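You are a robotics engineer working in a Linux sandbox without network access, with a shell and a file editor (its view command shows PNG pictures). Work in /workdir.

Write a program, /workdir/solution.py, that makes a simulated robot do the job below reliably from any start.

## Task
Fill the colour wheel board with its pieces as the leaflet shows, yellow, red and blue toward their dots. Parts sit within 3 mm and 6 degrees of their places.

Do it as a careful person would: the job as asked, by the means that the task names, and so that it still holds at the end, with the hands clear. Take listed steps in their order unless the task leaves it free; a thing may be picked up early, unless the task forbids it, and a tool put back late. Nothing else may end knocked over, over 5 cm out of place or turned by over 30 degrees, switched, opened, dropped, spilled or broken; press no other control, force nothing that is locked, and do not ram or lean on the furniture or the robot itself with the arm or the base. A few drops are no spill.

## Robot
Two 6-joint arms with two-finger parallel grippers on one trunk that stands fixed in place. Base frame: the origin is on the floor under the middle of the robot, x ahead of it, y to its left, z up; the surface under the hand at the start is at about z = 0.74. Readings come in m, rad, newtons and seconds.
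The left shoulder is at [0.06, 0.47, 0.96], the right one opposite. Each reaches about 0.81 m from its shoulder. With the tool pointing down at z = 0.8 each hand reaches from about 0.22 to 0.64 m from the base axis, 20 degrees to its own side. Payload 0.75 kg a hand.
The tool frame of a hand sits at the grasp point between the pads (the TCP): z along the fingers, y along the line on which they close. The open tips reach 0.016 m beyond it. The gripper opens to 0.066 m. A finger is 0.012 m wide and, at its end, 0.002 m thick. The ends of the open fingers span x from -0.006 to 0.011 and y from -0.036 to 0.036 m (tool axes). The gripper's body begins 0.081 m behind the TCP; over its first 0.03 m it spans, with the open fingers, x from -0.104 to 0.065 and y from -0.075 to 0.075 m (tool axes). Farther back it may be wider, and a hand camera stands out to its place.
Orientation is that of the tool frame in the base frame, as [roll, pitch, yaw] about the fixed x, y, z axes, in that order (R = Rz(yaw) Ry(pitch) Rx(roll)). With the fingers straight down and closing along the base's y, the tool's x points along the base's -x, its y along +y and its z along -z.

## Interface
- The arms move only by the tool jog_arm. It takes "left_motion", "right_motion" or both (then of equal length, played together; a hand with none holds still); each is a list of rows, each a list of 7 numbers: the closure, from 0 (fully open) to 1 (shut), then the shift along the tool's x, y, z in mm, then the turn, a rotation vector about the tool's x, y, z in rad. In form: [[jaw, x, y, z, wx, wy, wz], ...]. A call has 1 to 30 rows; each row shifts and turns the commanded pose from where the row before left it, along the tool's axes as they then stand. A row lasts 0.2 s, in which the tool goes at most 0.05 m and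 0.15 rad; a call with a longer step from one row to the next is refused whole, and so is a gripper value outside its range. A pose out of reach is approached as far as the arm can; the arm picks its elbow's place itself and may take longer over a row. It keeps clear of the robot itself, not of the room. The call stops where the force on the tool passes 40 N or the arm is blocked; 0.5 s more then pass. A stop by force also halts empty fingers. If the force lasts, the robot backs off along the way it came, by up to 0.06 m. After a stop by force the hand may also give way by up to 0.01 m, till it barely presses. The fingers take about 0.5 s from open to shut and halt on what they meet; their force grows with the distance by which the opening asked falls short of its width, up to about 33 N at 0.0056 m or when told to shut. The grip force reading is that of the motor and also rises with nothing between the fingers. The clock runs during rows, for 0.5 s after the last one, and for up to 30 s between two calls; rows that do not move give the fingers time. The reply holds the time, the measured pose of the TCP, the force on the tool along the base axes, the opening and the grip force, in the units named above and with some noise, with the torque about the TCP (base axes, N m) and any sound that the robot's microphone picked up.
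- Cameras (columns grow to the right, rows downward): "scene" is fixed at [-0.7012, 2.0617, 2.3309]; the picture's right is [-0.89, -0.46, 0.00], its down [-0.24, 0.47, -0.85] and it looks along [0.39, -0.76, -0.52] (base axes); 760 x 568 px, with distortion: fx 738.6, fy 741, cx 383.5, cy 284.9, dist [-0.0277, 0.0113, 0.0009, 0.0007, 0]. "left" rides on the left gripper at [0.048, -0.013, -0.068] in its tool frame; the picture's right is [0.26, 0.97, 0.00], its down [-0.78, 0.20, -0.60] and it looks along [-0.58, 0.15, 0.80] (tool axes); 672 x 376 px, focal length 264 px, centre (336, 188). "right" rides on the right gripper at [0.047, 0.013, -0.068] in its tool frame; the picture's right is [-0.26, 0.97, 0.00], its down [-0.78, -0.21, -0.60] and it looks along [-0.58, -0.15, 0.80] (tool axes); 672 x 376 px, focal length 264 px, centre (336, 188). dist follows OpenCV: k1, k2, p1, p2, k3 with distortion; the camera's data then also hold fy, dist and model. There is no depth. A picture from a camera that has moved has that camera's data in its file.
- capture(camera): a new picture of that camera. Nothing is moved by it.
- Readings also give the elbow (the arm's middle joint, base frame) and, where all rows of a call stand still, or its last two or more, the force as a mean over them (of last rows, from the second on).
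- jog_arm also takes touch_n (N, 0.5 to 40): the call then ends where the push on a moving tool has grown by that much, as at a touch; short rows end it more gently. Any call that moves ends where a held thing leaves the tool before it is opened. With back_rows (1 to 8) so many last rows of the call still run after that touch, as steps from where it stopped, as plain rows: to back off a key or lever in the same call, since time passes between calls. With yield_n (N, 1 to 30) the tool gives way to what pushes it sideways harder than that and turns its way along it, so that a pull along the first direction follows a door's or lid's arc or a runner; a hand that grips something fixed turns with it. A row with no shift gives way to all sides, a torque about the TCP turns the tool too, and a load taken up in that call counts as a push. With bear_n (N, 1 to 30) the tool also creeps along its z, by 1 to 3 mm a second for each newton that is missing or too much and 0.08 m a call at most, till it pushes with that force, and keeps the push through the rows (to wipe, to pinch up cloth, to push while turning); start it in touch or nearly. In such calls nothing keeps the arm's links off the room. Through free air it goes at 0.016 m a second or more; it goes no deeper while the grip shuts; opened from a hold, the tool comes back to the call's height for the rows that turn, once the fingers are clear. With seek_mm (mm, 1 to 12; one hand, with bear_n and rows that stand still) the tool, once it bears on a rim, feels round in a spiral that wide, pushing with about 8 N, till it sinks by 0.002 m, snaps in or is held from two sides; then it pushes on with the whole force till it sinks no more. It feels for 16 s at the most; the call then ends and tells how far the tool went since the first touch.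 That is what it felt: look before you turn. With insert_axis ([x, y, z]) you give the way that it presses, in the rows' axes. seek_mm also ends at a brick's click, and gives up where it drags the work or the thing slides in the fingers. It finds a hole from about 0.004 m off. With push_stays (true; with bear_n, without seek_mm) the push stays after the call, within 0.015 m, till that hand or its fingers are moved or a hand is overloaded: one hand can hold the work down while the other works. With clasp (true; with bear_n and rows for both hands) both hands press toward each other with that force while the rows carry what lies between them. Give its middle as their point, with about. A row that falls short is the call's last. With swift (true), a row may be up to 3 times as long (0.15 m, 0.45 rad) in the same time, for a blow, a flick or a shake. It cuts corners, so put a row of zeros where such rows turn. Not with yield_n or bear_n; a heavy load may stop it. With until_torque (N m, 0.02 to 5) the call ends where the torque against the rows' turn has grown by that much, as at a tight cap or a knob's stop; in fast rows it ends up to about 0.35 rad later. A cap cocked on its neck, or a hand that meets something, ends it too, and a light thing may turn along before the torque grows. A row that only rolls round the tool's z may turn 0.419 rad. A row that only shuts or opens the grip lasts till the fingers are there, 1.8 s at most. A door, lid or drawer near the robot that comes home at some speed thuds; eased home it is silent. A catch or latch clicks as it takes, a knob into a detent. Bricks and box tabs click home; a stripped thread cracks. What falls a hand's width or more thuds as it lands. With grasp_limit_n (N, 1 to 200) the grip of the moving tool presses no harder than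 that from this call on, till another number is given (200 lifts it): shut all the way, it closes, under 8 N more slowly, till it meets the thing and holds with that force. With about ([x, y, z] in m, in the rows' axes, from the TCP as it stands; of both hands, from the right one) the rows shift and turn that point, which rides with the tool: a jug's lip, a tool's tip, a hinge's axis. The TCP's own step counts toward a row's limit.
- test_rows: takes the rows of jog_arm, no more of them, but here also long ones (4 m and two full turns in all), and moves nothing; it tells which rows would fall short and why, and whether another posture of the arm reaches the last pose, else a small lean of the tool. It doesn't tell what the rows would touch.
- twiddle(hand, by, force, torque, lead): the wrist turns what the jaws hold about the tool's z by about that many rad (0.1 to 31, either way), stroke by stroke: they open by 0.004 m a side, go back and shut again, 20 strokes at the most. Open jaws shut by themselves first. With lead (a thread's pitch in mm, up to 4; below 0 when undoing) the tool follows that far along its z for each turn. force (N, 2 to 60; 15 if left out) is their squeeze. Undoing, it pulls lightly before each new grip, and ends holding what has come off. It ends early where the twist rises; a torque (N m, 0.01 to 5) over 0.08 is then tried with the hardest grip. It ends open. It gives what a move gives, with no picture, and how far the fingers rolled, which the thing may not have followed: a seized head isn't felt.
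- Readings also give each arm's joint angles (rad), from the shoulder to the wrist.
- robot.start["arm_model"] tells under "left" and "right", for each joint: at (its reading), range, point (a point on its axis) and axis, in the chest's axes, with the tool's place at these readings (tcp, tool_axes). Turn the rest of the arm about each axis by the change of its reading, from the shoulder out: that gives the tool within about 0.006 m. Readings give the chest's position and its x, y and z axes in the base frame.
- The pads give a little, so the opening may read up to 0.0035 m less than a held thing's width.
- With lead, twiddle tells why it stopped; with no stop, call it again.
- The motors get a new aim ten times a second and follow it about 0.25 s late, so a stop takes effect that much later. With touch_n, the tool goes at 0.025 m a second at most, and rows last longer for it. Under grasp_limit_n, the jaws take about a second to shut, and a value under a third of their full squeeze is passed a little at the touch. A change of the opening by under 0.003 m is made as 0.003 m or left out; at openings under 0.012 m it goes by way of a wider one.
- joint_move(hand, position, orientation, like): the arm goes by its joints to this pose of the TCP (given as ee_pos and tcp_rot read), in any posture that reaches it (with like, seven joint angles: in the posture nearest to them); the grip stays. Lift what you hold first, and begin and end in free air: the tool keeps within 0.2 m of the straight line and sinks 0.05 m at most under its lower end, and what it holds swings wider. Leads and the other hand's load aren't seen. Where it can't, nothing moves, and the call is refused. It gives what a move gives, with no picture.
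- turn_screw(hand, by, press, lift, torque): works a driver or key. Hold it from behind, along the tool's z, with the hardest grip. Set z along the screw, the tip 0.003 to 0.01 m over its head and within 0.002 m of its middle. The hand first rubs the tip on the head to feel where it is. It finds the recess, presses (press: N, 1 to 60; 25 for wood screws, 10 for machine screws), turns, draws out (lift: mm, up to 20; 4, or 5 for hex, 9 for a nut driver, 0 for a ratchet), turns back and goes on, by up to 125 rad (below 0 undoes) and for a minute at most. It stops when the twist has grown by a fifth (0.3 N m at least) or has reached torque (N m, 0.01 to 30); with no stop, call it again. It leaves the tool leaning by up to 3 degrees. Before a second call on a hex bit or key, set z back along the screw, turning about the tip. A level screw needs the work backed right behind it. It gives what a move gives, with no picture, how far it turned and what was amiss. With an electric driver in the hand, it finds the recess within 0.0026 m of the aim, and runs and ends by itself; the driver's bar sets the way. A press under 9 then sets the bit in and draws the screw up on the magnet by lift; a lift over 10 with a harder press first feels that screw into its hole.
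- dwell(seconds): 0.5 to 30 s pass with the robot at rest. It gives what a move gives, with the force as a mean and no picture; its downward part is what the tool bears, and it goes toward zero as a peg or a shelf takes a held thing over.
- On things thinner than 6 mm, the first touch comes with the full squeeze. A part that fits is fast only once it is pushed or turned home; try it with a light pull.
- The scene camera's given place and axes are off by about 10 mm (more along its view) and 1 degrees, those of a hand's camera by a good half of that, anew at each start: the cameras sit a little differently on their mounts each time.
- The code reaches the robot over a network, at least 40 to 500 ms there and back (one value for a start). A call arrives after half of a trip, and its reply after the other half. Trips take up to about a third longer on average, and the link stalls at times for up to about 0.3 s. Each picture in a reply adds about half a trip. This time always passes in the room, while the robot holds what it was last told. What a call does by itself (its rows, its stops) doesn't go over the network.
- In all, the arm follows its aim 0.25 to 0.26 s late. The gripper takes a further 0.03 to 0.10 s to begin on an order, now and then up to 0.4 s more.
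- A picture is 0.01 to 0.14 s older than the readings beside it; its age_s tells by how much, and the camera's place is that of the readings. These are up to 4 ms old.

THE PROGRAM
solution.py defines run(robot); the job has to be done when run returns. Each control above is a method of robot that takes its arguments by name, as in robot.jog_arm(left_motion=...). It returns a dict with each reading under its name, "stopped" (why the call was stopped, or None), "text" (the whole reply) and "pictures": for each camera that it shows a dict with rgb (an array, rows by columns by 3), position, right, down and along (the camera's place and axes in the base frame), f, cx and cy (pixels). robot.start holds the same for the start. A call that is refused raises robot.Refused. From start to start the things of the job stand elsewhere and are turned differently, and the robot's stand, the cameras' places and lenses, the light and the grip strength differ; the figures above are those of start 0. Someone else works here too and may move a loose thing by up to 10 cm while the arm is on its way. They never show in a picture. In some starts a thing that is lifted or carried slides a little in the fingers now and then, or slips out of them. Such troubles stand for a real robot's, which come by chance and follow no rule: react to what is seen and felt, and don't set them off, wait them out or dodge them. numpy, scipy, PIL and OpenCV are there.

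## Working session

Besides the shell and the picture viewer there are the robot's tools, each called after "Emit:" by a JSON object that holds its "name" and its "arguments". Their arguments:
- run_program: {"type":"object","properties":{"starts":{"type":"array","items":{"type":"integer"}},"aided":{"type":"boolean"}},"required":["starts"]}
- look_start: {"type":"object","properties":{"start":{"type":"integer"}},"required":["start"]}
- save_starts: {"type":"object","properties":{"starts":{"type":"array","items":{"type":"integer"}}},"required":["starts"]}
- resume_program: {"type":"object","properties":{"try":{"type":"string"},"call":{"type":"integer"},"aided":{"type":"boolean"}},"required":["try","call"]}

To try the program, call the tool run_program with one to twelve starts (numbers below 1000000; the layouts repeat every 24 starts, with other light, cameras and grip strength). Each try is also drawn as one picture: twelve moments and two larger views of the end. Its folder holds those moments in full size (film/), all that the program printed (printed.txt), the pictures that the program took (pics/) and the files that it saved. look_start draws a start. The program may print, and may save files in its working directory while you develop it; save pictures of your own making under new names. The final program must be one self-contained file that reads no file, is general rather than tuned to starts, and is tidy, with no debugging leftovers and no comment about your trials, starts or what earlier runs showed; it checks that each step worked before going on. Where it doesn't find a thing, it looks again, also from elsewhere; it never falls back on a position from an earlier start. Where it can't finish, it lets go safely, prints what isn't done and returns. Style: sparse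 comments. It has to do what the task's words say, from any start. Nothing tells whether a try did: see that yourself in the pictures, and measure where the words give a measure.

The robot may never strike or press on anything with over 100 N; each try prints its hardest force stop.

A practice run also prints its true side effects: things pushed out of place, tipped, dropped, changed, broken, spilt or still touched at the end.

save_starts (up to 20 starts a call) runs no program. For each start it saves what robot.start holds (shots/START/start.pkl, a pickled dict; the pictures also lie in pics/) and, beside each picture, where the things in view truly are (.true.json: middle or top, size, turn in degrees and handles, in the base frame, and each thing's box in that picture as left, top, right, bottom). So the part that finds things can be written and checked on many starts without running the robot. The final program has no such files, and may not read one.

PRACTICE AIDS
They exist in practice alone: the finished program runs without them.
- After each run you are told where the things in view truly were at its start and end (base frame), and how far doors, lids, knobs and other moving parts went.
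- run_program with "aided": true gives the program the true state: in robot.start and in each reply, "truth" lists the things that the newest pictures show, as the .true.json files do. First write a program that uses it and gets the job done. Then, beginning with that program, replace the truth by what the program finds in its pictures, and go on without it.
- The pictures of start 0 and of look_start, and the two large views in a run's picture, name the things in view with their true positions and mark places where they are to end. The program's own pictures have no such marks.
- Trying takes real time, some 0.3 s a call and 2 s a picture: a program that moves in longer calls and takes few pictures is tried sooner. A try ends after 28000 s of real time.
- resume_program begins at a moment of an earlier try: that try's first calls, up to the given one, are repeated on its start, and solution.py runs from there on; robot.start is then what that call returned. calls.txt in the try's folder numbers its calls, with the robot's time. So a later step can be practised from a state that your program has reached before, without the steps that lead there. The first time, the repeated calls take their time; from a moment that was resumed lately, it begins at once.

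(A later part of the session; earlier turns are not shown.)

Emit:
{"name": "run_program", "arguments": {"starts": [7200,7225,7250,7275,7300,7325,7350,7375]}}

```text
start 7200: the program ran to its end; ended at 1094 s after 548 calls; force stops 0; side effects: none; picture: runs/040_start7200/film.png
truly, at the start (base frame, m): yellow segment middle [0.341, 0.282, 0.752], turned 23.0 degrees; amber segment middle [0.29, 0.178, 0.753], turned 89.0 degrees; orange segment middle [0.425, 0.08, 0.752], turned 87.0 degrees; vermilion segment middle [0.315, -0.532, 0.753], turned 128.0 degrees; red segment middle [0.633, -0.383, 0.752], turned 105.0 degrees; magenta segment middle [0.339, -0.263, 0.753], turned -25.0 degrees; violet segment middle [0.281, -0.434, 0.752], turned 145.0 degrees; indigo segment middle [0.316, 0.343, 0.753], turned 170.0 degrees; blue segment middle [0.428, -0.258, 0.752], turned -168.0 degrees; turquoise segment middle [0.413, 0.196, 0.753], turned -111.0 degrees; green segment middle [0.462, -0.567, 0.752], turned -51.0 degrees; lime segment middle [0.331, 0.029, 0.753], turned 31.0 degrees; yellow kite middle [0.519, 0.2, 0.752], turned -87.0 degrees; red kite middle [0.476, 0.3, 0.752], turned 103.0 degrees; blue kite middle [0.506, 0.057, 0.752], turned -137.0 degrees; orange triangle middle [0.519, -0.424, 0.752], turned 4.0 degrees
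truly, at the end (base frame, m): yellow segment middle [0.538, -0.1, 0.768], turned -90.0 degrees; amber segment middle [0.526, -0.146, 0.769], turned -120.0 degrees; orange segment middle [0.492, -0.18, 0.768], turned -150.0 degrees; vermilion segment middle [0.445, -0.193, 0.769], turned 180.0 degrees; red segment middle [0.398, -0.181, 0.768], turned 149.0 degrees; magenta segment middle [0.364, -0.146, 0.769], turned 120.0 degrees; violet segment middle [0.352, -0.1, 0.768], turned 90.0 degrees; indigo segment middle [0.365, -0.053, 0.769], turned 60.0 degrees; blue segment middle [0.399, -0.019, 0.768], turned 30.0 degrees; turquoise segment middle [0.445, -0.007, 0.769], turned 0.0 degrees; green segment middle [0.491, -0.02, 0.768], turned -30.0 degrees; lime segment middle [0.526, -0.053, 0.769], turned -60.0 degrees; yellow kite middle [0.482, -0.099, 0.768], turned -89.0 degrees; red kite middle [0.427, -0.132, 0.768], turned 150.0 degrees; blue kite middle [0.427, -0.068, 0.768], turned 30.0 degrees; orange triangle middle [0.472, -0.147, 0.768], turned -150.0 degrees
All 18 pieces lie in their places.

start 7225: the program ran to its end; ended at 1008 s after 614 calls; force stops 0; side effects: none; picture: runs/040_start7225/film.png
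truly, at the start (base frame, m): yellow segment middle [0.352, 0.153, 0.752], turned 129.0 degrees; amber segment middle [0.421, 0.165, 0.753], turned 97.0 degrees; orange segment middle [0.518, 0.168, 0.752], turned -55.0 degrees; vermilion segment middle [0.585, -0.169, 0.753], turned 150.0 degrees; red segment middle [0.725, -0.358, 0.752], turned 180.0 degrees; magenta segment middle [0.343, -0.258, 0.753], turned 51.0 degrees; violet segment middle [0.348, -0.373, 0.752], turned 114.0 degrees; indigo segment middle [0.591, 0.08, 0.753], turned 130.0 degrees; blue segment middle [0.446, -0.222, 0.752], turned 95.0 degrees; turquoise segment middle [0.513, 0.271, 0.753], turned -161.0 degrees; green segment middle [0.55, -0.254, 0.752], turned 177.0 degrees; lime segment middle [0.365, -0.162, 0.753], turned 153.0 degrees; yellow kite middle [0.358, 0.066, 0.752], turned -165.0 degrees; red kite middle [0.524, 0.362, 0.752], turned -63.0 degrees; blue kite middle [0.613, 0.236, 0.752], turned 1.0 degrees; orange triangle middle [0.503, -0.422, 0.752], turned -178.0 degrees
truly, at the end (base frame, m): yellow segment middle [0.588, -0.05, 0.768], turned -90.0 degrees; amber segment middle [0.575, -0.097, 0.769], turned -120.0 degrees; orange segment middle [0.542, -0.131, 0.768], turned -150.0 degrees; vermilion segment middle [0.495, -0.143, 0.769], turned -180.0 degrees; red segment middle [0.448, -0.131, 0.768], turned 150.0 degrees; magenta segment middle [0.414, -0.096, 0.769], turned 120.0 degrees; violet segment middle [0.402, -0.05, 0.768], turned 89.0 degrees; indigo segment middle [0.415, -0.003, 0.769], turned 60.0 degrees; blue segment middle [0.448, 0.03, 0.768], turned 30.0 degrees; turquoise segment middle [0.495, 0.043, 0.769], turned 0.0 degrees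; green segment middle [0.542, 0.03, 0.768], turned -30.0 degrees; lime segment middle [0.575, -0.004, 0.769], turned -60.0 degrees; yellow kite middle [0.531, -0.051, 0.768], turned -90.0 degrees; red kite middle [0.476, -0.081, 0.768], turned 150.0 degrees; blue kite middle [0.477, -0.018, 0.768], turned 30.0 degrees; orange triangle middle [0.522, -0.097, 0.768], turned -150.0 degrees
Blue kite: it is not where it was.
Yellow kite: it does not lie as it should in its pocket.
All 18 pieces lie in their places.

start 7250: the program ran to its end; ended at 1084 s after 620 calls; force stops 0; side effects: none; picture: runs/040_start7250/film.png
truly, at the start (base frame, m): yellow segment middle [0.575, 0.141, 0.752], turned 6.0 degrees; amber segment middle [0.387, 0.31, 0.753], turned 22.0 degrees; orange segment middle [0.608, 0.252, 0.752], turned 15.0 degrees; vermilion segment middle [0.355, -0.063, 0.753], turned -88.0 degrees; red segment middle [0.426, -0.289, 0.752], turned 62.0 degrees; magenta segment middle [0.575, -0.146, 0.753], turned 130.0 degrees; violet segment middle [0.42, -0.401, 0.752], turned -149.0 degrees; indigo segment middle [0.471, 0.185, 0.753], turned 113.0 degrees; blue segment middle [0.691, -0.268, 0.752], turned 175.0 degrees; turquoise segment middle [0.353, 0.422, 0.753], turned -99.0 degrees; green segment middle [0.346, -0.14, 0.752], turned 95.0 degrees; lime segment middle [0.365, 0.112, 0.753], turned 114.0 degrees; yellow kite middle [0.501, 0.306, 0.752], turned 94.0 degrees; red kite middle [0.652, 0.412, 0.752], turned 177.0 degrees; blue kite middle [0.442, 0.402, 0.752], turned 180.0 degrees; orange triangle middle [0.656, -0.389, 0.752], turned -80.0 degrees
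truly, at the end (base frame, m): yellow segment middle [0.588, 0.0, 0.768], turned -90.0 degrees; amber segment middle [0.576, -0.047, 0.769], turned -120.0 degrees; orange segment middle [0.542, -0.08, 0.768], turned -150.0 degrees; vermilion segment middle [0.495, -0.094, 0.769], turned 180.0 degrees; red segment middle [0.448, -0.081, 0.768], turned 150.0 degrees; magenta segment middle [0.415, -0.047, 0.769], turned 120.0 degrees; violet segment middle [0.402, 0.0, 0.768], turned 90.0 degrees; indigo segment middle [0.414, 0.047, 0.769], turned 60.0 degrees; blue segment middle [0.449, 0.081, 0.768], turned 30.0 degrees; turquoise segment middle [0.495, 0.093, 0.769], turned 0.0 degrees; green segment middle [0.541, 0.081, 0.768], turned -30.0 degrees; lime segment middle [0.576, 0.046, 0.769], turned -60.0 degrees; yellow kite middle [0.531, 0.0, 0.768], turned -90.0 degrees; red kite middle [0.477, -0.032, 0.768], turned 150.0 degrees; blue kite middle [0.478, 0.031, 0.768], turned 31.0 degrees; orange triangle middle [0.522, -0.047, 0.768], turned -150.0 degrees
Orange triangle: it does not lie as it should in its pocket.
All 18 pieces lie in their places.

start 7275: the program ran to its end; ended at 1239 s after 605 calls; force stops 0; side effects: none; picture: runs/040_start7275/film.png
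truly, at the start (base frame, m): yellow segment middle [0.351, 0.303, 0.752], turned 136.0 degrees; amber segment middle [0.382, 0.144, 0.753], turned -139.0 degrees; orange segment middle [0.475, 0.128, 0.752], turned -99.0 degrees; vermilion segment middle [0.388, 0.058, 0.753], turned -149.0 degrees; red segment middle [0.529, -0.304, 0.752], turned 91.0 degrees; magenta segment middle [0.309, -0.381, 0.753], turned -145.0 degrees; violet segment middle [0.389, -0.415, 0.752], turned 69.0 degrees; indigo segment middle [0.545, 0.35, 0.753], turned -154.0 degrees; blue segment middle [0.381, -0.314, 0.752], turned -110.0 degrees; turquoise segment middle [0.375, 0.401, 0.753], turned -5.0 degrees; green segment middle [0.561, -0.522, 0.752], turned -75.0 degrees; lime segment middle [0.49, 0.271, 0.753], turned -82.0 degrees; yellow kite middle [0.629, 0.216, 0.752], turned -98.0 degrees; red kite middle [0.649, 0.331, 0.752], turned 61.0 degrees; blue kite middle [0.594, 0.092, 0.752], turned 13.0 degrees; orange triangle middle [0.497, -0.42, 0.752], turned -8.0 degrees
truly, at the end (base frame, m): yellow segment middle [0.588, -0.05, 0.768], turned -90.0 degrees; amber segment middle [0.575, -0.097, 0.769], turned -120.0 degrees; orange segment middle [0.541, -0.131, 0.768], turned -150.0 degrees; vermilion segment middle [0.495, -0.143, 0.769], turned -180.0 degrees; red segment middle [0.448, -0.131, 0.768], turned 151.0 degrees; magenta segment middle [0.415, -0.097, 0.769], turned 120.0 degrees; violet segment middle [0.402, -0.05, 0.768], turned 90.0 degrees; indigo segment middle [0.414, -0.003, 0.769], turned 59.0 degrees; blue segment middle [0.449, 0.031, 0.768], turned 30.0 degrees; turquoise segment middle [0.495, 0.043, 0.769], turned 0.0 degrees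; green segment middle [0.542, 0.03, 0.768], turned -30.0 degrees; lime segment middle [0.575, -0.003, 0.769], turned -60.0 degrees; yellow kite middle [0.532, -0.05, 0.768], turned -90.0 degrees; red kite middle [0.477, -0.082, 0.768], turned 150.0 degrees; blue kite middle [0.477, -0.019, 0.768], turned 30.0 degrees; orange triangle middle [0.522, -0.097, 0.768], turned -150.0 degrees
Green triangle: it is not where it was.
All 18 pieces lie in their places.

start 7300: the program ran to its end; ended at 950 s after 569 calls; force stops 0; side effects: none; picture: runs/040_start7300/film.png
truly, at the start (base frame, m): yellow segment middle [0.445, 0.428, 0.752], turned 4.0 degrees; amber segment middle [0.369, 0.461, 0.753], turned -174.0 degrees; orange segment middle [0.355, 0.103, 0.752], turned 143.0 degrees; vermilion segment middle [0.319, -0.249, 0.753], turned -22.0 degrees; red segment middle [0.376, -0.159, 0.752], turned 62.0 degrees; magenta segment middle [0.479, -0.164, 0.753], turned 17.0 degrees; violet segment middle [0.339, -0.341, 0.752], turned 138.0 degrees; indigo segment middle [0.423, 0.345, 0.753], turned 154.0 degrees; blue segment middle [0.349, -0.072, 0.752], turned 153.0 degrees; turquoise segment middle [0.368, 0.258, 0.753], turned -45.0 degrees; green segment middle [0.565, -0.09, 0.752], turned 149.0 degrees; lime segment middle [0.518, 0.466, 0.753], turned 112.0 degrees; yellow kite middle [0.58, 0.357, 0.752], turned 93.0 degrees; red kite middle [0.611, 0.49, 0.752], turned 141.0 degrees; blue kite middle [0.497, 0.246, 0.752], turned 102.0 degrees; orange triangle middle [0.488, -0.24, 0.752], turned 174.0 degrees
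truly, at the end (base frame, m): yellow segment middle [0.588, 0.049, 0.768], turned -90.0 degrees; amber segment middle [0.575, 0.003, 0.769], turned -120.0 degrees; orange segment middle [0.541, -0.031, 0.768], turned -150.0 degrees; vermilion segment middle [0.495, -0.043, 0.769], turned 180.0 degrees; red segment middle [0.448, -0.031, 0.768], turned 150.0 degrees; magenta segment middle [0.415, 0.003, 0.769], turned 120.0 degrees; violet segment middle [0.401, 0.05, 0.768], turned 90.0 degrees; indigo segment middle [0.415, 0.096, 0.769], turned 60.0 degrees; blue segment middle [0.448, 0.13, 0.768], turned 30.0 degrees; turquoise segment middle [0.495, 0.143, 0.769], turned 0.0 degrees; green segment middle [0.541, 0.13, 0.768], turned -30.0 degrees; lime segment middle [0.576, 0.097, 0.769], turned -60.0 degrees; yellow kite middle [0.531, 0.049, 0.768], turned -91.0 degrees; red kite middle [0.478, 0.018, 0.768], turned 150.0 degrees; blue kite middle [0.476, 0.081, 0.768], turned 30.0 degrees; orange triangle middle [0.522, 0.003, 0.768], turned -150.0 degrees
All 18 pieces lie in their places.

start 7325: the program ran to its end; ended at 1121 s after 568 calls; force stops 0; side effects: none; picture: runs/040_start7325/film.png
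truly, at the start (base frame, m): yellow segment middle [0.598, 0.249, 0.752], turned 176.0 degrees; amber segment middle [0.368, 0.437, 0.753], turned -31.0 degrees; orange segment middle [0.458, 0.271, 0.752], turned 24.0 degrees; vermilion segment middle [0.387, -0.199, 0.753], turned 4.0 degrees; red segment middle [0.451, -0.291, 0.752], turned 44.0 degrees; magenta segment middle [0.337, -0.099, 0.753], turned 93.0 degrees; violet segment middle [0.418, -0.397, 0.752], turned -88.0 degrees; indigo segment middle [0.434, 0.339, 0.753], turned -180.0 degrees; blue segment middle [0.346, 0.02, 0.752], turned -175.0 degrees; turquoise segment middle [0.545, 0.352, 0.753], turned -140.0 degrees; green segment middle [0.41, -0.101, 0.752], turned 175.0 degrees; lime segment middle [0.346, 0.261, 0.753], turned 147.0 degrees; yellow kite middle [0.735, 0.282, 0.752], turned -44.0 degrees; red kite middle [0.531, 0.458, 0.752], turned 37.0 degrees; blue kite middle [0.37, 0.167, 0.752], turned -35.0 degrees; orange triangle middle [0.603, -0.356, 0.752], turned -14.0 degrees
truly, at the end (base frame, m): yellow segment middle [0.588, 0.05, 0.768], turned -90.0 degrees; amber segment middle [0.575, 0.004, 0.769], turned -120.0 degrees; orange segment middle [0.541, -0.031, 0.768], turned -150.0 degrees; vermilion segment middle [0.495, -0.043, 0.769], turned -180.0 degrees; red segment middle [0.448, -0.031, 0.768], turned 150.0 degrees; magenta segment middle [0.415, 0.003, 0.769], turned 120.0 degrees; violet segment middle [0.402, 0.05, 0.768], turned 90.0 degrees; indigo segment middle [0.415, 0.097, 0.769], turned 60.0 degrees; blue segment middle [0.448, 0.13, 0.768], turned 30.0 degrees; turquoise segment middle [0.495, 0.143, 0.769], turned 0.0 degrees; green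 segment middle [0.541, 0.131, 0.768], turned -30.0 degrees; lime segment middle [0.575, 0.097, 0.769], turned -60.0 degrees; yellow kite middle [0.532, 0.05, 0.768], turned -90.0 degrees; red kite middle [0.477, 0.018, 0.768], turned 150.0 degrees; blue kite middle [0.477, 0.082, 0.768], turned 30.0 degrees; orange triangle middle [0.523, 0.003, 0.768], turned -150.0 degrees
All 18 pieces lie in their places.

start 7350: the program ran to its end; ended at 1170 s after 672 calls; force stops 0; side effects: none; picture: runs/040_start7350/film.png
truly, at the start (base frame, m): yellow segment middle [0.514, 0.344, 0.752], turned 127.0 degrees; amber segment middle [0.399, 0.024, 0.753], turned 25.0 degrees; orange segment middle [0.416, 0.183, 0.752], turned -152.0 degrees; vermilion segment middle [0.755, -0.319, 0.753], turned -139.0 degrees; red segment middle [0.433, -0.128, 0.752], turned 80.0 degrees; magenta segment middle [0.434, -0.206, 0.753], turned 3.0 degrees; violet segment middle [0.442, -0.418, 0.752], turned -73.0 degrees; indigo segment middle [0.573, 0.479, 0.753], turned 119.0 degrees; blue segment middle [0.525, -0.105, 0.752], turned -147.0 degrees; turquoise segment middle [0.497, 0.445, 0.753], turned -137.0 degrees; green segment middle [0.637, -0.41, 0.752], turned -119.0 degrees; lime segment middle [0.419, 0.342, 0.753], turned 68.0 degrees; yellow kite middle [0.597, 0.344, 0.752], turned 170.0 degrees; red kite middle [0.729, 0.398, 0.752], turned -173.0 degrees; blue kite middle [0.606, 0.209, 0.752], turned -145.0 degrees; orange triangle middle [0.522, -0.323, 0.752], turned 156.0 degrees
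truly, at the end (base frame, m): yellow segment middle [0.638, 0.05, 0.768], turned -89.0 degrees; amber segment middle [0.625, 0.003, 0.769], turned -120.0 degrees; orange segment middle [0.592, -0.031, 0.768], turned -150.0 degrees; vermilion segment middle [0.545, -0.043, 0.769], turned 180.0 degrees; red segment middle [0.498, -0.031, 0.768], turned 150.0 degrees; magenta segment middle [0.465, 0.003, 0.769], turned 120.0 degrees; violet segment middle [0.452, 0.05, 0.768], turned 90.0 degrees; indigo segment middle [0.464, 0.096, 0.769], turned 60.0 degrees; blue segment middle [0.498, 0.13, 0.768], turned 30.0 degrees; turquoise segment middle [0.545, 0.143, 0.769], turned 0.0 degrees; green segment middle [0.592, 0.13, 0.768], turned -30.0 degrees; lime segment middle [0.626, 0.096, 0.769], turned -60.0 degrees; yellow kite middle [0.581, 0.05, 0.768], turned -90.0 degrees; red kite middle [0.527, 0.018, 0.768], turned 151.0 degrees; blue kite middle [0.527, 0.081, 0.768], turned 31.0 degrees; orange triangle middle [0.573, 0.003, 0.768], turned -150.0 degrees
Green triangle: it does not lie as it should in its pocket.
All 18 pieces lie in their places.

start 7375: the program ran to its end; ended at 1217 s after 616 calls; force stops 0; side effects: none; picture: runs/040_start7375/film.png
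truly, at the start (base frame, m): yellow segment middle [0.567, 0.359, 0.752], turned -74.0 degrees; amber segment middle [0.486, 0.391, 0.753], turned -103.0 degrees; orange segment middle [0.403, 0.1, 0.752], turned -141.0 degrees; vermilion segment middle [0.461, -0.293, 0.753], turned -1.0 degrees; red segment middle [0.634, -0.205, 0.752], turned 25.0 degrees; magenta segment middle [0.398, -0.187, 0.753], turned -5.0 degrees; violet segment middle [0.569, -0.311, 0.752], turned 126.0 degrees; indigo segment middle [0.527, 0.255, 0.753], turned 4.0 degrees; blue segment middle [0.482, -0.452, 0.752], turned 90.0 degrees; turquoise segment middle [0.45, 0.242, 0.753], turned -163.0 degrees; green segment middle [0.419, -0.394, 0.752], turned 88.0 degrees; lime segment middle [0.412, 0.359, 0.753], turned -7.0 degrees; yellow kite middle [0.5, 0.131, 0.752], turned -61.0 degrees; red kite middle [0.617, 0.232, 0.752], turned -158.0 degrees; blue kite middle [0.646, 0.108, 0.752], turned 6.0 degrees; orange triangle middle [0.585, -0.419, 0.752], turned 0.0 degrees
truly, at the end (base frame, m): yellow segment middle [0.638, -0.05, 0.768], turned -90.0 degrees; amber segment middle [0.626, -0.096, 0.769], turned -120.0 degrees; orange segment middle [0.591, -0.131, 0.768], turned -150.0 degrees; vermilion segment middle [0.545, -0.143, 0.769], turned 180.0 degrees; red segment middle [0.498, -0.131, 0.768], turned 150.0 degrees; magenta segment middle [0.465, -0.097, 0.769], turned 120.0 degrees; violet segment middle [0.451, -0.05, 0.768], turned 90.0 degrees; indigo segment middle [0.465, -0.004, 0.769], turned 60.0 degrees; blue segment middle [0.499, 0.031, 0.768], turned 30.0 degrees; turquoise segment middle [0.545, 0.043, 0.769], turned 0.0 degrees; green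 segment middle [0.591, 0.031, 0.768], turned -30.0 degrees; lime segment middle [0.626, -0.003, 0.769], turned -60.0 degrees; yellow kite middle [0.582, -0.05, 0.768], turned -90.0 degrees; red kite middle [0.527, -0.082, 0.768], turned 150.0 degrees; blue kite middle [0.527, -0.02, 0.768], turned 30.0 degrees; orange triangle middle [0.572, -0.097, 0.768], turned -150.0 degrees
Orange segment: it is not where it was.
All 18 pieces lie in their places.
```

```bash
cd /workdir && cat dev/end.py && OMP_NUM_THREADS=1 python dev/end.py 040_start7200 040_start7225 040_start7250 040_start7275 040_start7300 040_start7325 040_start7350 040_start7375; cat dev/seq.py; head -5 runs/040_start7225/calls.txt | cut -c1-300; ls runs/040_start7225/pics | head
```

```text
# measure every piece in the last pictures of a try, against the board found in the same picture
import sys; sys.path.insert(0,'dev')
from lib import *
BOARD={0:(445,-100),1:(495,-50),2:(495,0),3:(495,-50),4:(495,50),5:(495,50),6:(545,50),7:(545,-50),8:(445,50),9:(495,0),10:(445,0),11:(495,-50),12:(495,50),13:(495,50),14:(545,0),15:(495,50),16:(495,50),17:(445,100),18:(495,0),19:(495,50),20:(445,0),21:(545,0),22:(395,50),23:(445,-100)}
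class A:
    q=np.zeros(6);width=.066
    def __init__(s,hand,pose): s.white=np.ones(3,np.float32);s.mount=nominal_mount(hand);s.T=pose@inv(s.mount)
    def tool(s,q): return s.T
tiles=[]
for run in sys.argv[1:]:
    n=int(run.split('start')[1]); B=flat((*np.array(BOARD[n%24])*MM,BOARD_Z),0)
    placed={nm:Thing(nm[1],seat(nm)) for nm in ORDER}; res=[]
    for f in sorted(glob.glob(f'runs/{run}/pics/*.png'))[-4:]:
        p=json.load(open(f[:-4]+'.json')); p['rgb']=cv2.imread(f)[...,::-1]
        v=View(p,A(f[:-4].split('_')[-1],picpose(p))); mask=v.free(); g=inv(v.pose)@B
        if not .15<norm(g[:3,3])<.3: continue
        pts=np.vstack([apply(seat(nm),TOP_POINTS[nm[1]][::max(1,len(TOP_POINTS[nm[1]])//12)][:12]) for nm in ORDER]); want=np.repeat([np.exp(1j*HUE[nm[0]]*DEG) for nm in ORDER],12)
        ch=chroma_of(v.im); unit=ch/(abs(ch)+.1)*mask; rng=np.random.default_rng(0); P=g[None]
        for sc in (1,.5,.25,.12):
            P=np.resize(P,(2500,4,4))@twist(sc*rng.normal(size=(2500,6))*[.015,.015,.01,.03,.03,.06]); uv=v.project(P,pts)
            u=v.sample(np.float32(unit.real),uv)+1j*v.sample(np.float32(unit.imag),uv)
            P=P[np.argsort(-(abs(u)*np.exp(-(np.angle(u/want)/.2)**2)).sum(1))[:25]]
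        fit=max((Fit(v,s,board_model(v,s,mask,placed),[.01]*3+[3*DEG]*3,(8,6,4,3,2,2)) for s in P[:3]),key=lambda f:f.support)
        fit=Fit(v,fit.pose,board_model(v,fit.pose,mask,placed),[.01]*3+[3*DEG]*3,(3,2,2))
        if fit.score<.35: continue
        off={}
        for nm in ORDER:
            m=mask.copy(); pl=fit.pose@seat(nm)
            for o in ORDER:
                if o!=nm: v.cover(m,fit.pose@seat(o),KNOB_HULL)
            if v.sample(m,v.project(pl,TOP_POINTS[nm[1]])).mean()<.7: continue
            s=Sighting(nm[1],fit_piece(v,nm[1],pl,m,[2*MM,2*MM,.1*MM,.1*DEG,.1*DEG,2*DEG],(6,4,3,2,2),THICK-POCKET),m)
            if s.score>.3: off[nm]=np.r_[(untwist(inv(pl)@s.fit.pose)*DEVS)[[0,1,5]],hue_gap(s.hue,HUE[nm[0]])]
        res.append((len(off)+fit.score,v,fit,off))
    med={nm:np.median([r[3][nm] for r in res if nm in r[3]],0) for nm in ORDER if any(nm in r[3] for r in res)}
    print(n,'views',len(res),'measured',len(med),'worst mm %.1f deg %.1f hue %.0f'%(max(norm(m[:2]) for m in med.values()),max(abs(m[2]) for m in med.values()),max(m[3] for m in med.values())),
          'green',med.get(ORDER[0],np.zeros(0))[:3].round(1),'violet',med.get(ORDER[1],np.zeros(0))[:3].round(1),[nm for nm in ORDER if nm not in med])
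    _,v,fit,_=max(res,key=lambda r:r[0]); a=np.linspace(.128,-.128,375)
    im=np.uint8(np.clip(v.sample(v.im,v.project(fit.pose,lift(np.stack(np.meshgrid(a,a,indexing='ij'),-1),THICK-POCKET)))[...,::-1],0,255)).copy()
    for nm in ORDER: cv2.polylines(im,[np.int32((.128-apply(seat(nm),lift(OUTLINE[nm[1]]))[:,1::-1])/.256*374*16)],True,(255,255,255),1,cv2.LINE_AA,4)
    cv2.putText(im,str(n),(3,16),0,.55,(0,0,0),2); tiles.append(im)
while len(tiles)%4: tiles.append(tiles[0]*0)
cv2.imwrite('v/a.png',np.vstack([np.hstack(tiles[i:i+4]) for i in range(0,len(tiles),4)]))
"""python dev/seq.py RUN [from to]  small montage of all pictures of a final-build run"""
import sys, os, cv2, numpy as np
run = 'runs/' + sys.argv[1]
caps = [int(l.split()[0]) for l in open(run + '/calls.txt') if 'capture' in l]
pics = sorted(p for p in os.listdir(run + '/pics') if p.endswith('png') and not p.startswith('000'))
lo, hi = (int(a) for a in sys.argv[2:4]) if len(sys.argv) > 2 else (0, 9999)
w = int(sys.argv[4]) if len(sys.argv) > 4 else 168
cols = 1512 // w
ims = []
for c, p in zip(caps, pics):
    if lo <= c <= hi:
        im = cv2.imread(f'{run}/pics/{p}')[:260, 110:560]
        im = cv2.resize(im, (w, w * 260 // 450), interpolation=cv2.INTER_AREA)
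        cv2.putText(im, f'{c}{p[4]}', (2, 12), 0, .45, (0, 0, 255), 2)
        ims.append(im)
while len(ims) % cols: ims.append(ims[0] * 0)
cv2.imwrite('v/a.png', np.vstack([np.hstack(ims[i:i + cols]) for i in range(0, len(ims), cols)]))
1 0.8 s joint_move
2 1.6 s joint_move
3 4.1 s jog_arm
4 6.1 s jog_arm
5 6.2 s capture
000_left.json
000_left.png
000_right.json
000_right.png
000_scene.json
000_scene.png
006_left.json
006_left.png
008_left.json
008_left.pngTraceback (most recent call last):
  File "/workdir/dev/end.py", line 33, in <module>
    if s.score>.3: off[nm]=np.r_[(untwist(inv(pl)@s.fit.pose)*DEVS)[[0,1,5]],hue_gap(s.hue,HUE[nm[0]])]
                                                                                     ^^^^^
AttributeError: 'Sighting' object has no attribute 'hue'
```

```bash
cd /workdir && sed -i "s/hue_gap(s.hue,HUE\[nm\[0\]\])/hue_gap(s.tint,nm[0])/" dev/end.py && OMP_NUM_THREADS=1 python dev/end.py 040_start7200 040_start7225 040_start7250 040_start7275 040_start7300 040_start7325 040_start7350 040_start7375
```

```text
7200 views 4 measured 18 worst mm 1.5 deg 1.7 hue 5 green [ 0.3 -0.4  0.1] violet [0.3 0.4 0.1] []
7225 views 4 measured 17 worst mm 1.9 deg 0.9 hue 3 green [ 0.8 -0.1 -0.1] violet [ 0.1 -0.2 -0.2] [('blue', 'segment')]
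7250 views 4 measured 18 worst mm 1.5 deg 1.2 hue 5 green [ 0.6 -0.5 -1.2] violet [0.  0.3 0.1] []
7275 views 4 measured 18 worst mm 2.1 deg 0.6 hue 5 green [ 0.1 -0.2  0.3] violet [-0.3  0.2 -0.1] []
7300 views 4 measured 17 worst mm 1.5 deg 0.9 hue 3 green [ 0.   0.2 -0.7] violet [-0.5 -1.  -0.5] [('blue', 'segment')]
7325 views 4 measured 17 worst mm 1.3 deg 2.6 hue 3 green [-1.2  0.4 -2.6] violet [ 0.2 -0.6 -0.2] [('blue', 'segment')]
7350 views 4 measured 18 worst mm 5.1 deg 0.9 hue 6 green [ 1.5 -4.9 -0.2] violet [-0.1 -0.6  0.2] []
7375 views 4 measured 18 worst mm 3.5 deg 0.8 hue 6 green [ 0.7 -0.2  0. ] violet [-0.2 -1.2 -0.2] []
```

View /workdir/v/a.png

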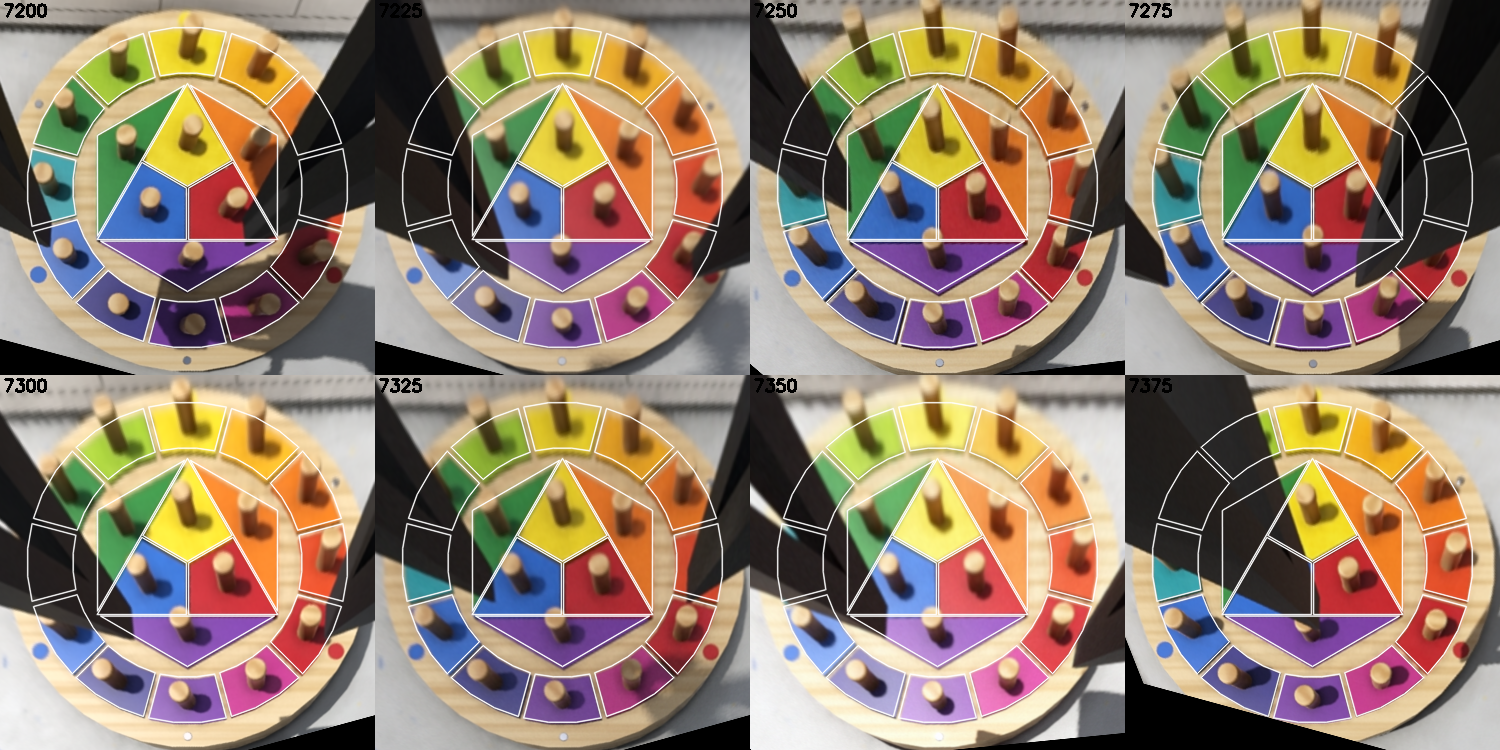

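```bash
cd /workdir && sed -e "s/^    med={nm/    print([(r[2].score.round(2),{k[0]+k[1][0]:v[:3].round(1).tolist() for k,v in r[3].items() if k in ORDER[:2] or norm(v[:2])>2.5}) for r in res])\n    med={nm/" dev/end.py > dev/end2.py && OMP_NUM_THREADS=1 python dev/end2.py 040_start7350 040_start7375; ls runs/040_start7350/pics | tail -10; for s in 7225 7250 7350; do echo $s; grep -n joint_move runs/040_start$s/calls.txt | tr '\n' ';'; echo; done; python - <<'E'
import cv2,glob,numpy as np
fs=sorted(glob.glob('/workdir/runs/040_start7350/pics/*.png'))[-4:]
ims=[cv2.imread(f) for f in fs]
cv2.imwrite('/workdir/v/b.png',np.vstack([np.hstack(ims[:2]),np.hstack(ims[2:])]))
E
```

```text
[(np.float64(0.56), {}), (np.float64(0.52), {'greent': [1.3, -1.9, -0.2]}), (np.float64(0.53), {'violett': [-0.1, -0.6, 0.2], 'yellows': [2.3, 1.1, 0.2], 'limes': [2.6, 0.7, 0.5]}), (np.float64(0.5), {'greent': [1.7, -8.0, -0.2]})]
7350 views 4 measured 18 worst mm 5.1 deg 0.9 hue 6 green [ 1.5 -4.9 -0.2] violet [-0.1 -0.6  0.2] []
[(np.float64(0.64), {'oranget': [3.2, 5.6, 0.7]}), (np.float64(0.65), {'greent': [1.5, -0.5, 0.4]}), (np.float64(0.64), {'violett': [-0.2, -1.2, -0.2]}), (np.float64(0.64), {'greent': [-0.1, 0.1, -0.3], 'greens': [3.0, -0.3, -0.2]})]
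7375 views 4 measured 18 worst mm 3.5 deg 0.8 hue 6 green [ 0.7 -0.2  0. ] violet [-0.2 -1.2 -0.2] []
715_left.json
715_left.png
717_left.json
717_left.png
719_left.json
719_left.png
721_left.json
721_left.png
724_right.json
724_right.png
7225
1:1 0.8 s joint_move;2:2 1.6 s joint_move;115:115 210.2 s joint_move;226:226 378.3 s joint_move;
7250
1:1 0.8 s joint_move;2:2 1.7 s joint_move;131:131 245.6 s joint_move;
7350
1:1 0.8 s joint_move;2:2 1.6 s joint_move;93:93 189.0 s joint_move;
```

View /workdir/v/b.png

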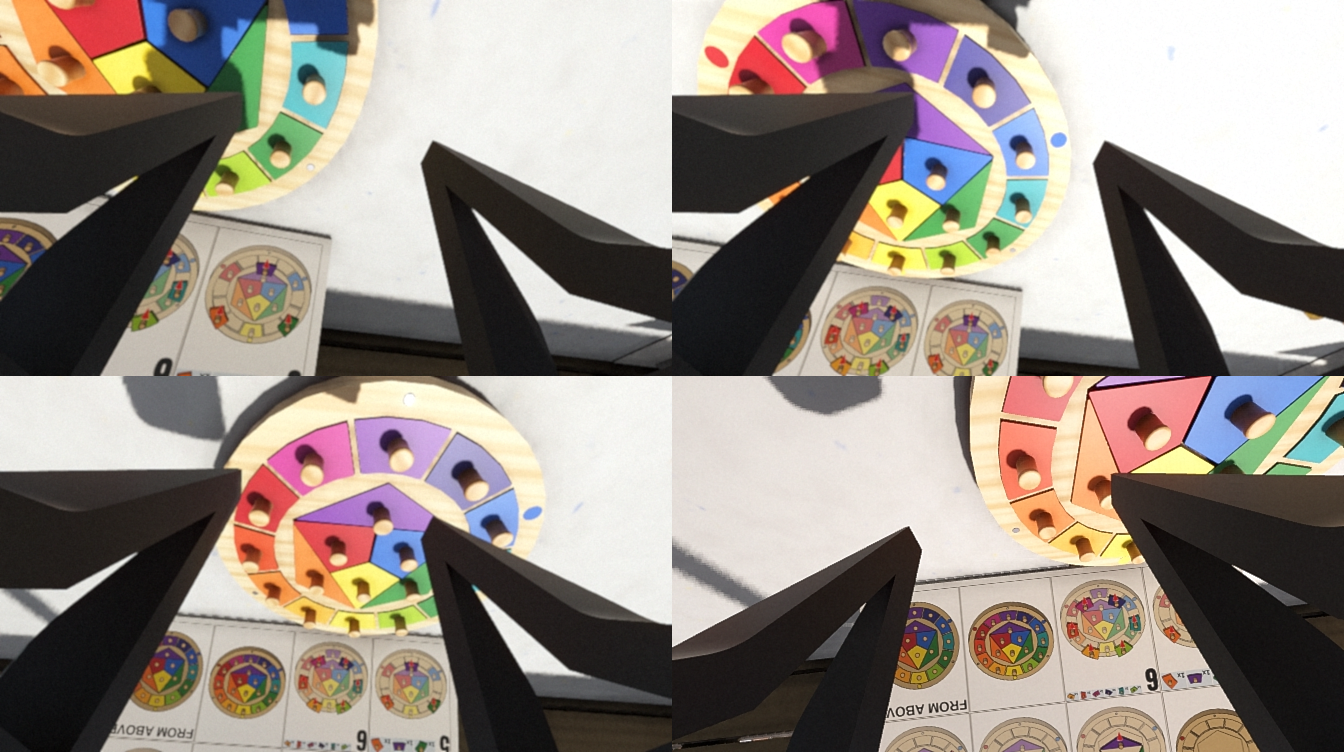

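```bash
cd /workdir && cat dev/cap.py; for a in "7225 212 228" "7250 116 133" "7350 58 95"; do set -- $a; echo $1; sed -n "$2,$3p" runs/040_start$1/calls.txt | awk '{printf "%s:%s ", $1, $4}'; echo; done
```

```text
"""python dev/cap.py RUN call call ...  montage of the pictures of these capture calls (final-build runs)"""
import sys, os, cv2, numpy as np
run = 'runs/' + sys.argv[1]
caps = [int(l.split()[0]) for l in open(run + '/calls.txt') if 'capture' in l]
pics = sorted(p for p in os.listdir(run + '/pics') if p.endswith('png') and not p.startswith('000'))
m = dict(zip(caps, pics))
if len(sys.argv) == 2:
    print(m); sys.exit()
ims = []
for c in map(int, sys.argv[2:]):
    im = cv2.imread(f'{run}/pics/{m[c]}')
    cv2.putText(im, f'{c} {m[c]}', (5, 18), 0, .6, (0, 0, 255), 2)
    ims.append(im)
while len(ims) % 2: ims.append(ims[0] * 0)
cv2.imwrite('v/a.png', np.vstack([np.hstack(ims[i:i + 2]) for i in range(0, len(ims), 2)]))
print(len(caps), len(pics))
7225
212:jog_arm 213:jog_arm 214:jog_arm 215:jog_arm 216:jog_arm 217:jog_arm 218:jog_arm 219:capture 220:jog_arm 221:capture 222:jog_arm 223:capture 224:jog_arm 225:capture 226:joint_move 227:jog_arm 228:capture 
7250
116:jog_arm 117:jog_arm 118:jog_arm 119:jog_arm 120:jog_arm 121:jog_arm 122:jog_arm 123:jog_arm 124:capture 125:jog_arm 126:capture 127:jog_arm 128:capture 129:jog_arm 130:capture 131:joint_move 132:jog_arm 133:capture 
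7350
58:jog_arm 59:jog_arm 60:jog_arm 61:jog_arm 62:capture 63:jog_arm 64:capture 65:jog_arm 66:capture 67:jog_arm 68:jog_arm 69:jog_arm 70:jog_arm 71:jog_arm 72:jog_arm 73:jog_arm 74:jog_arm 75:jog_arm 76:jog_arm 77:jog_arm 78:jog_arm 79:jog_arm 80:jog_arm 81:jog_arm 82:jog_arm 83:jog_arm 84:jog_arm 85:jog_arm 86:capture 87:jog_arm 88:capture 89:jog_arm 90:capture 91:jog_arm 92:capture 93:joint_move 94:jog_arm 95:capture 
```

```bash
cd /workdir && python dev/cap.py 040_start7225 219 221 223 225 && cp v/a.png v/c1.png; python dev/cap.py 040_start7250 124 126 128 130 && cp v/a.png v/c2.png;  python dev/cap.py 040_start7350 86 88 90 92 && cp v/a.png v/c3.png; python - <<'E'
import cv2,numpy as np
out=[]
for k in (1,2,3):
    im=cv2.imread(f'/workdir/v/c{k}.png')
    t=[im[r*376:r*376+280,c*672+150:c*672+540] for r in (0,1) for c in (0,1)]
    out.append(np.hstack(t))
cv2.imwrite('/workdir/v/a.png',np.vstack(out))
E
```

```text
153 153
146 146
158 158
```

View /workdir/v/a.png

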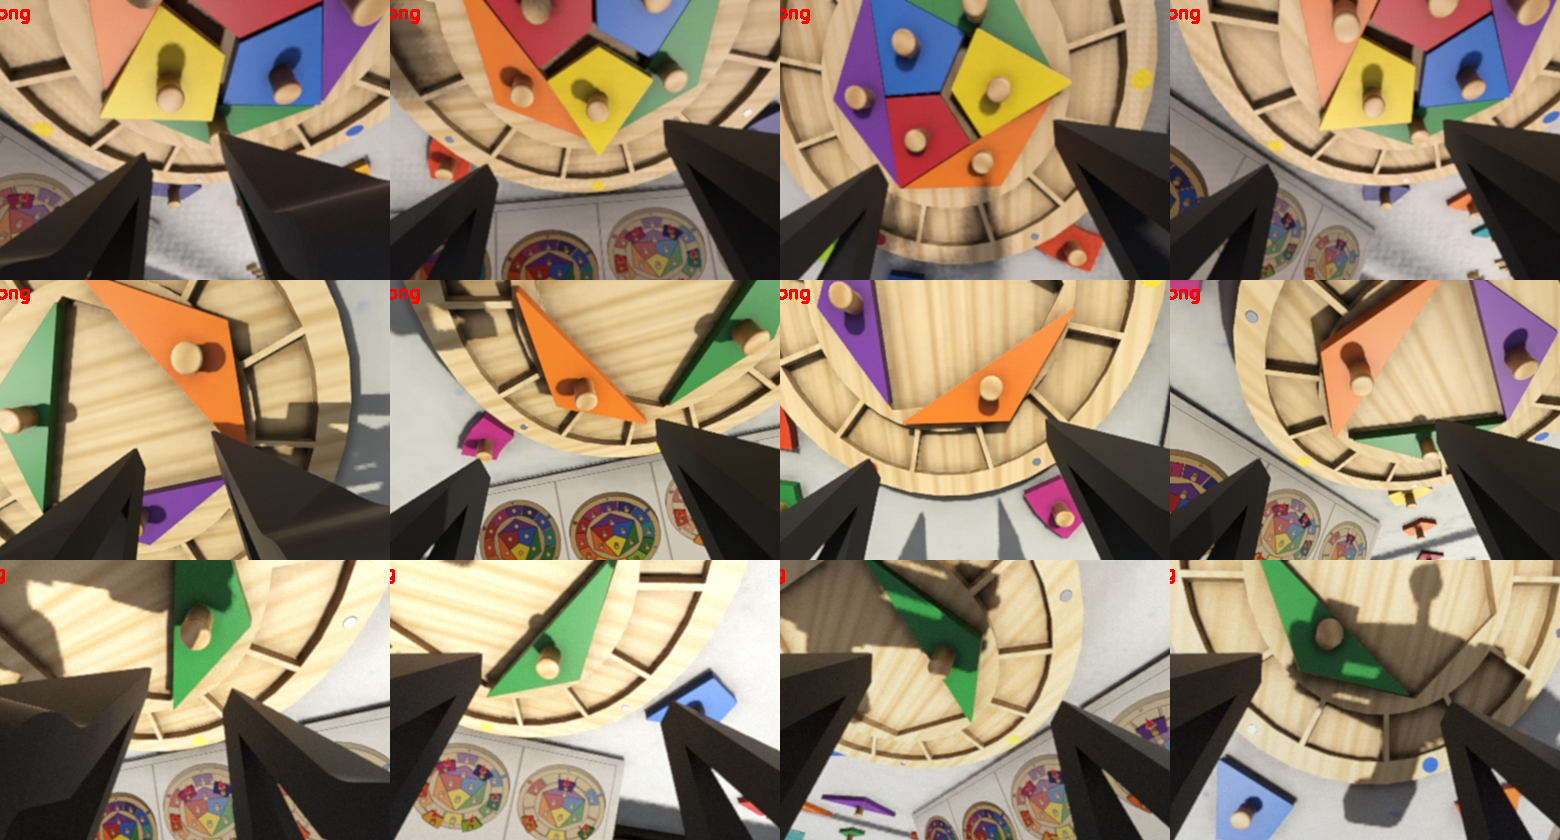

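```bash
cd /workdir && for a in "7225 195 219" "7250 100 124" "7350 40 70"; do set -- $a; echo $1; sed -n "$2,$3p" runs/040_start$1/calls.txt | awk '{printf "%s:%s:%s ", $1, $2, substr($4,1,3)}'; echo; done; sed -n '/^def route/,$p' src/e_plan.py | head -5; grep -n "ENTRY\|TOE\|LANDINGS" src/e_plan.py; sed -n '/def creep/,$p' src/c_arm.py
```

```text
7225
195:334.0:cap 196:336.1:jog 197:336.1:cap 198:337.6:jog 199:338.8:jog 200:340.4:jog 201:341.9:jog 202:343.5:jog 203:345.1:jog 204:346.5:jog 205:347.8:jog 206:349.2:jog 207:350.6:jog 208:351.6:jog 209:352.7:jog 210:353.9:jog 211:355.1:jog 212:356.3:jog 213:357.4:jog 214:358.6:jog 215:359.8:jog 216:360.8:jog 217:361.7:jog 218:363.5:jog 219:363.6:cap 
7250
100:197.5:jog 101:197.7:cap 102:199.7:jog 103:199.8:cap 104:201.4:jog 105:202.7:jog 106:203.9:jog 107:205.2:jog 108:206.8:jog 109:208.4:jog 110:210.1:jog 111:211.5:jog 112:213.0:jog 113:214.4:jog 114:215.9:jog 115:216.9:jog 116:218.2:jog 117:219.4:jog 118:220.7:jog 119:221.9:jog 120:223.2:jog 121:224.2:jog 122:225.2:jog 123:227.3:jog 124:227.4:cap 
7350
40:67.7:cap 41:101.5:jog 42:107.8:jog 43:107.9:cap 44:110.1:jog 45:111.3:jog 46:112.3:jog 47:114.3:jog 48:114.4:cap 49:118.9:jog 50:123.3:jog 51:123.4:cap 52:125.2:jog 53:126.2:jog 54:127.2:jog 55:132.5:jog 56:137.5:jog 57:137.6:cap 58:140.1:jog 59:141.3:jog 60:142.4:jog 61:144.4:jog 62:144.4:cap 63:147.3:jog 64:147.4:cap 65:149.6:jog 66:149.7:cap 67:151.2:jog 68:152.4:jog 69:154.0:jog 70:155.7:jog 
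def route(arm, start, goal, relief, load=np.zeros((0, 3))):
    """Tool poses from start to goal, as low and level as the joints and the obstacles allow."""
    a, b = stance(arm, start), stance(arm, goal)
    s = np.linspace(0, 1, 41)[:, None]
    bump = np.sin(np.pi / 2 * np.clip(4 * np.minimum(s, 1 - s), 0, 1))
23:TOE = {kind: np.array([pick(OUTLINE[kind][:, 0]), 0, -THICK])
28:    way = np.sign(TOE[kind][0])
29:    return frame(about(1, way * angle), TOE[kind] + (-way * short, 0, height)) @ frame(pos=-TOE[kind])
32:ENTRY = {kind: tipped(kind, 10 * DEG, short * MM, 2.3 * MM)
35:LANDINGS = {kind: np.array([tipped(kind, angle * DEG) for angle in (0, 3, 6)]) for kind in OUTLINE}
68:    return np.array([strain(arm, pocket @ landing @ grasps, relief) + 3 * k for k, landing in enumerate(LANDINGS[kind])])
73:    entry = pocket @ ENTRY[kind]
    def creep(self, miss, tolerance, force=np.zeros(3), rows=2):
        """A short move by those joints that do it most surely, ending with this extra force on the fingertips."""
        if norm(miss[:3]) > 35 * MM or norm(miss[3:]) > 20 * DEG:
            raise Setback('the hand is not where it should be')
        slope, miss = self.slope() / tolerance[:, None], miss / tolerance
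        slopes = slope * SUBSETS[:, None]
        steps = np.linalg.solve(slopes.mT @ slopes + np.eye(6) / .05 ** 2, slopes.mT @ miss[:, None])[..., 0]
        scatter = SUBSETS * (.001 + .15 * stick(self.q) * abs(np.sign(steps) - self.heading))
        cost = ((steps @ slope.T - miss) ** 2).sum(1) + (scatter ** 2 @ slope.T ** 2).sum(1)
        overrun = np.minimum(room_of(self.q + steps) - np.minimum(room_of(self.q), -JOINT_RESERVE), 0)
        cost += (overrun ** 2).sum(1) / .002 ** 2
        step = steps[cost.argmin()] / max(1, abs(steps[cost.argmin()]).max() / .25)
        heading = np.where(step != 0, np.sign(step), self.heading)
        start = self.aim + .85 * (heading - self.heading) * stick(self.q)
        end = start + step + force @ self.slope()[:3] / SPRING
        self.heading = heading
        self.play(np.vstack([np.linspace(start, end, rows + 1)[1:], end]))

    def settle(self, goal, tolerance, tries=6):
        for _ in range(tries):
            miss = self.miss(goal)
            if (abs(miss) < tolerance).all():
                return
            self.creep(miss, tolerance)

    def relax(self):
        """Take back whatever the aim pushes with."""
        self.heading = np.clip((self.aim - self.bias - aim_for(self.q, 0)) / stick(self.q), -.5, .5)
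        self.play(np.linspace(self.aim, aim_for(self.q, self.heading) + self.bias, 3)[1:])

    def grip(self, opening):
        self.play([self.aim], opening)
```

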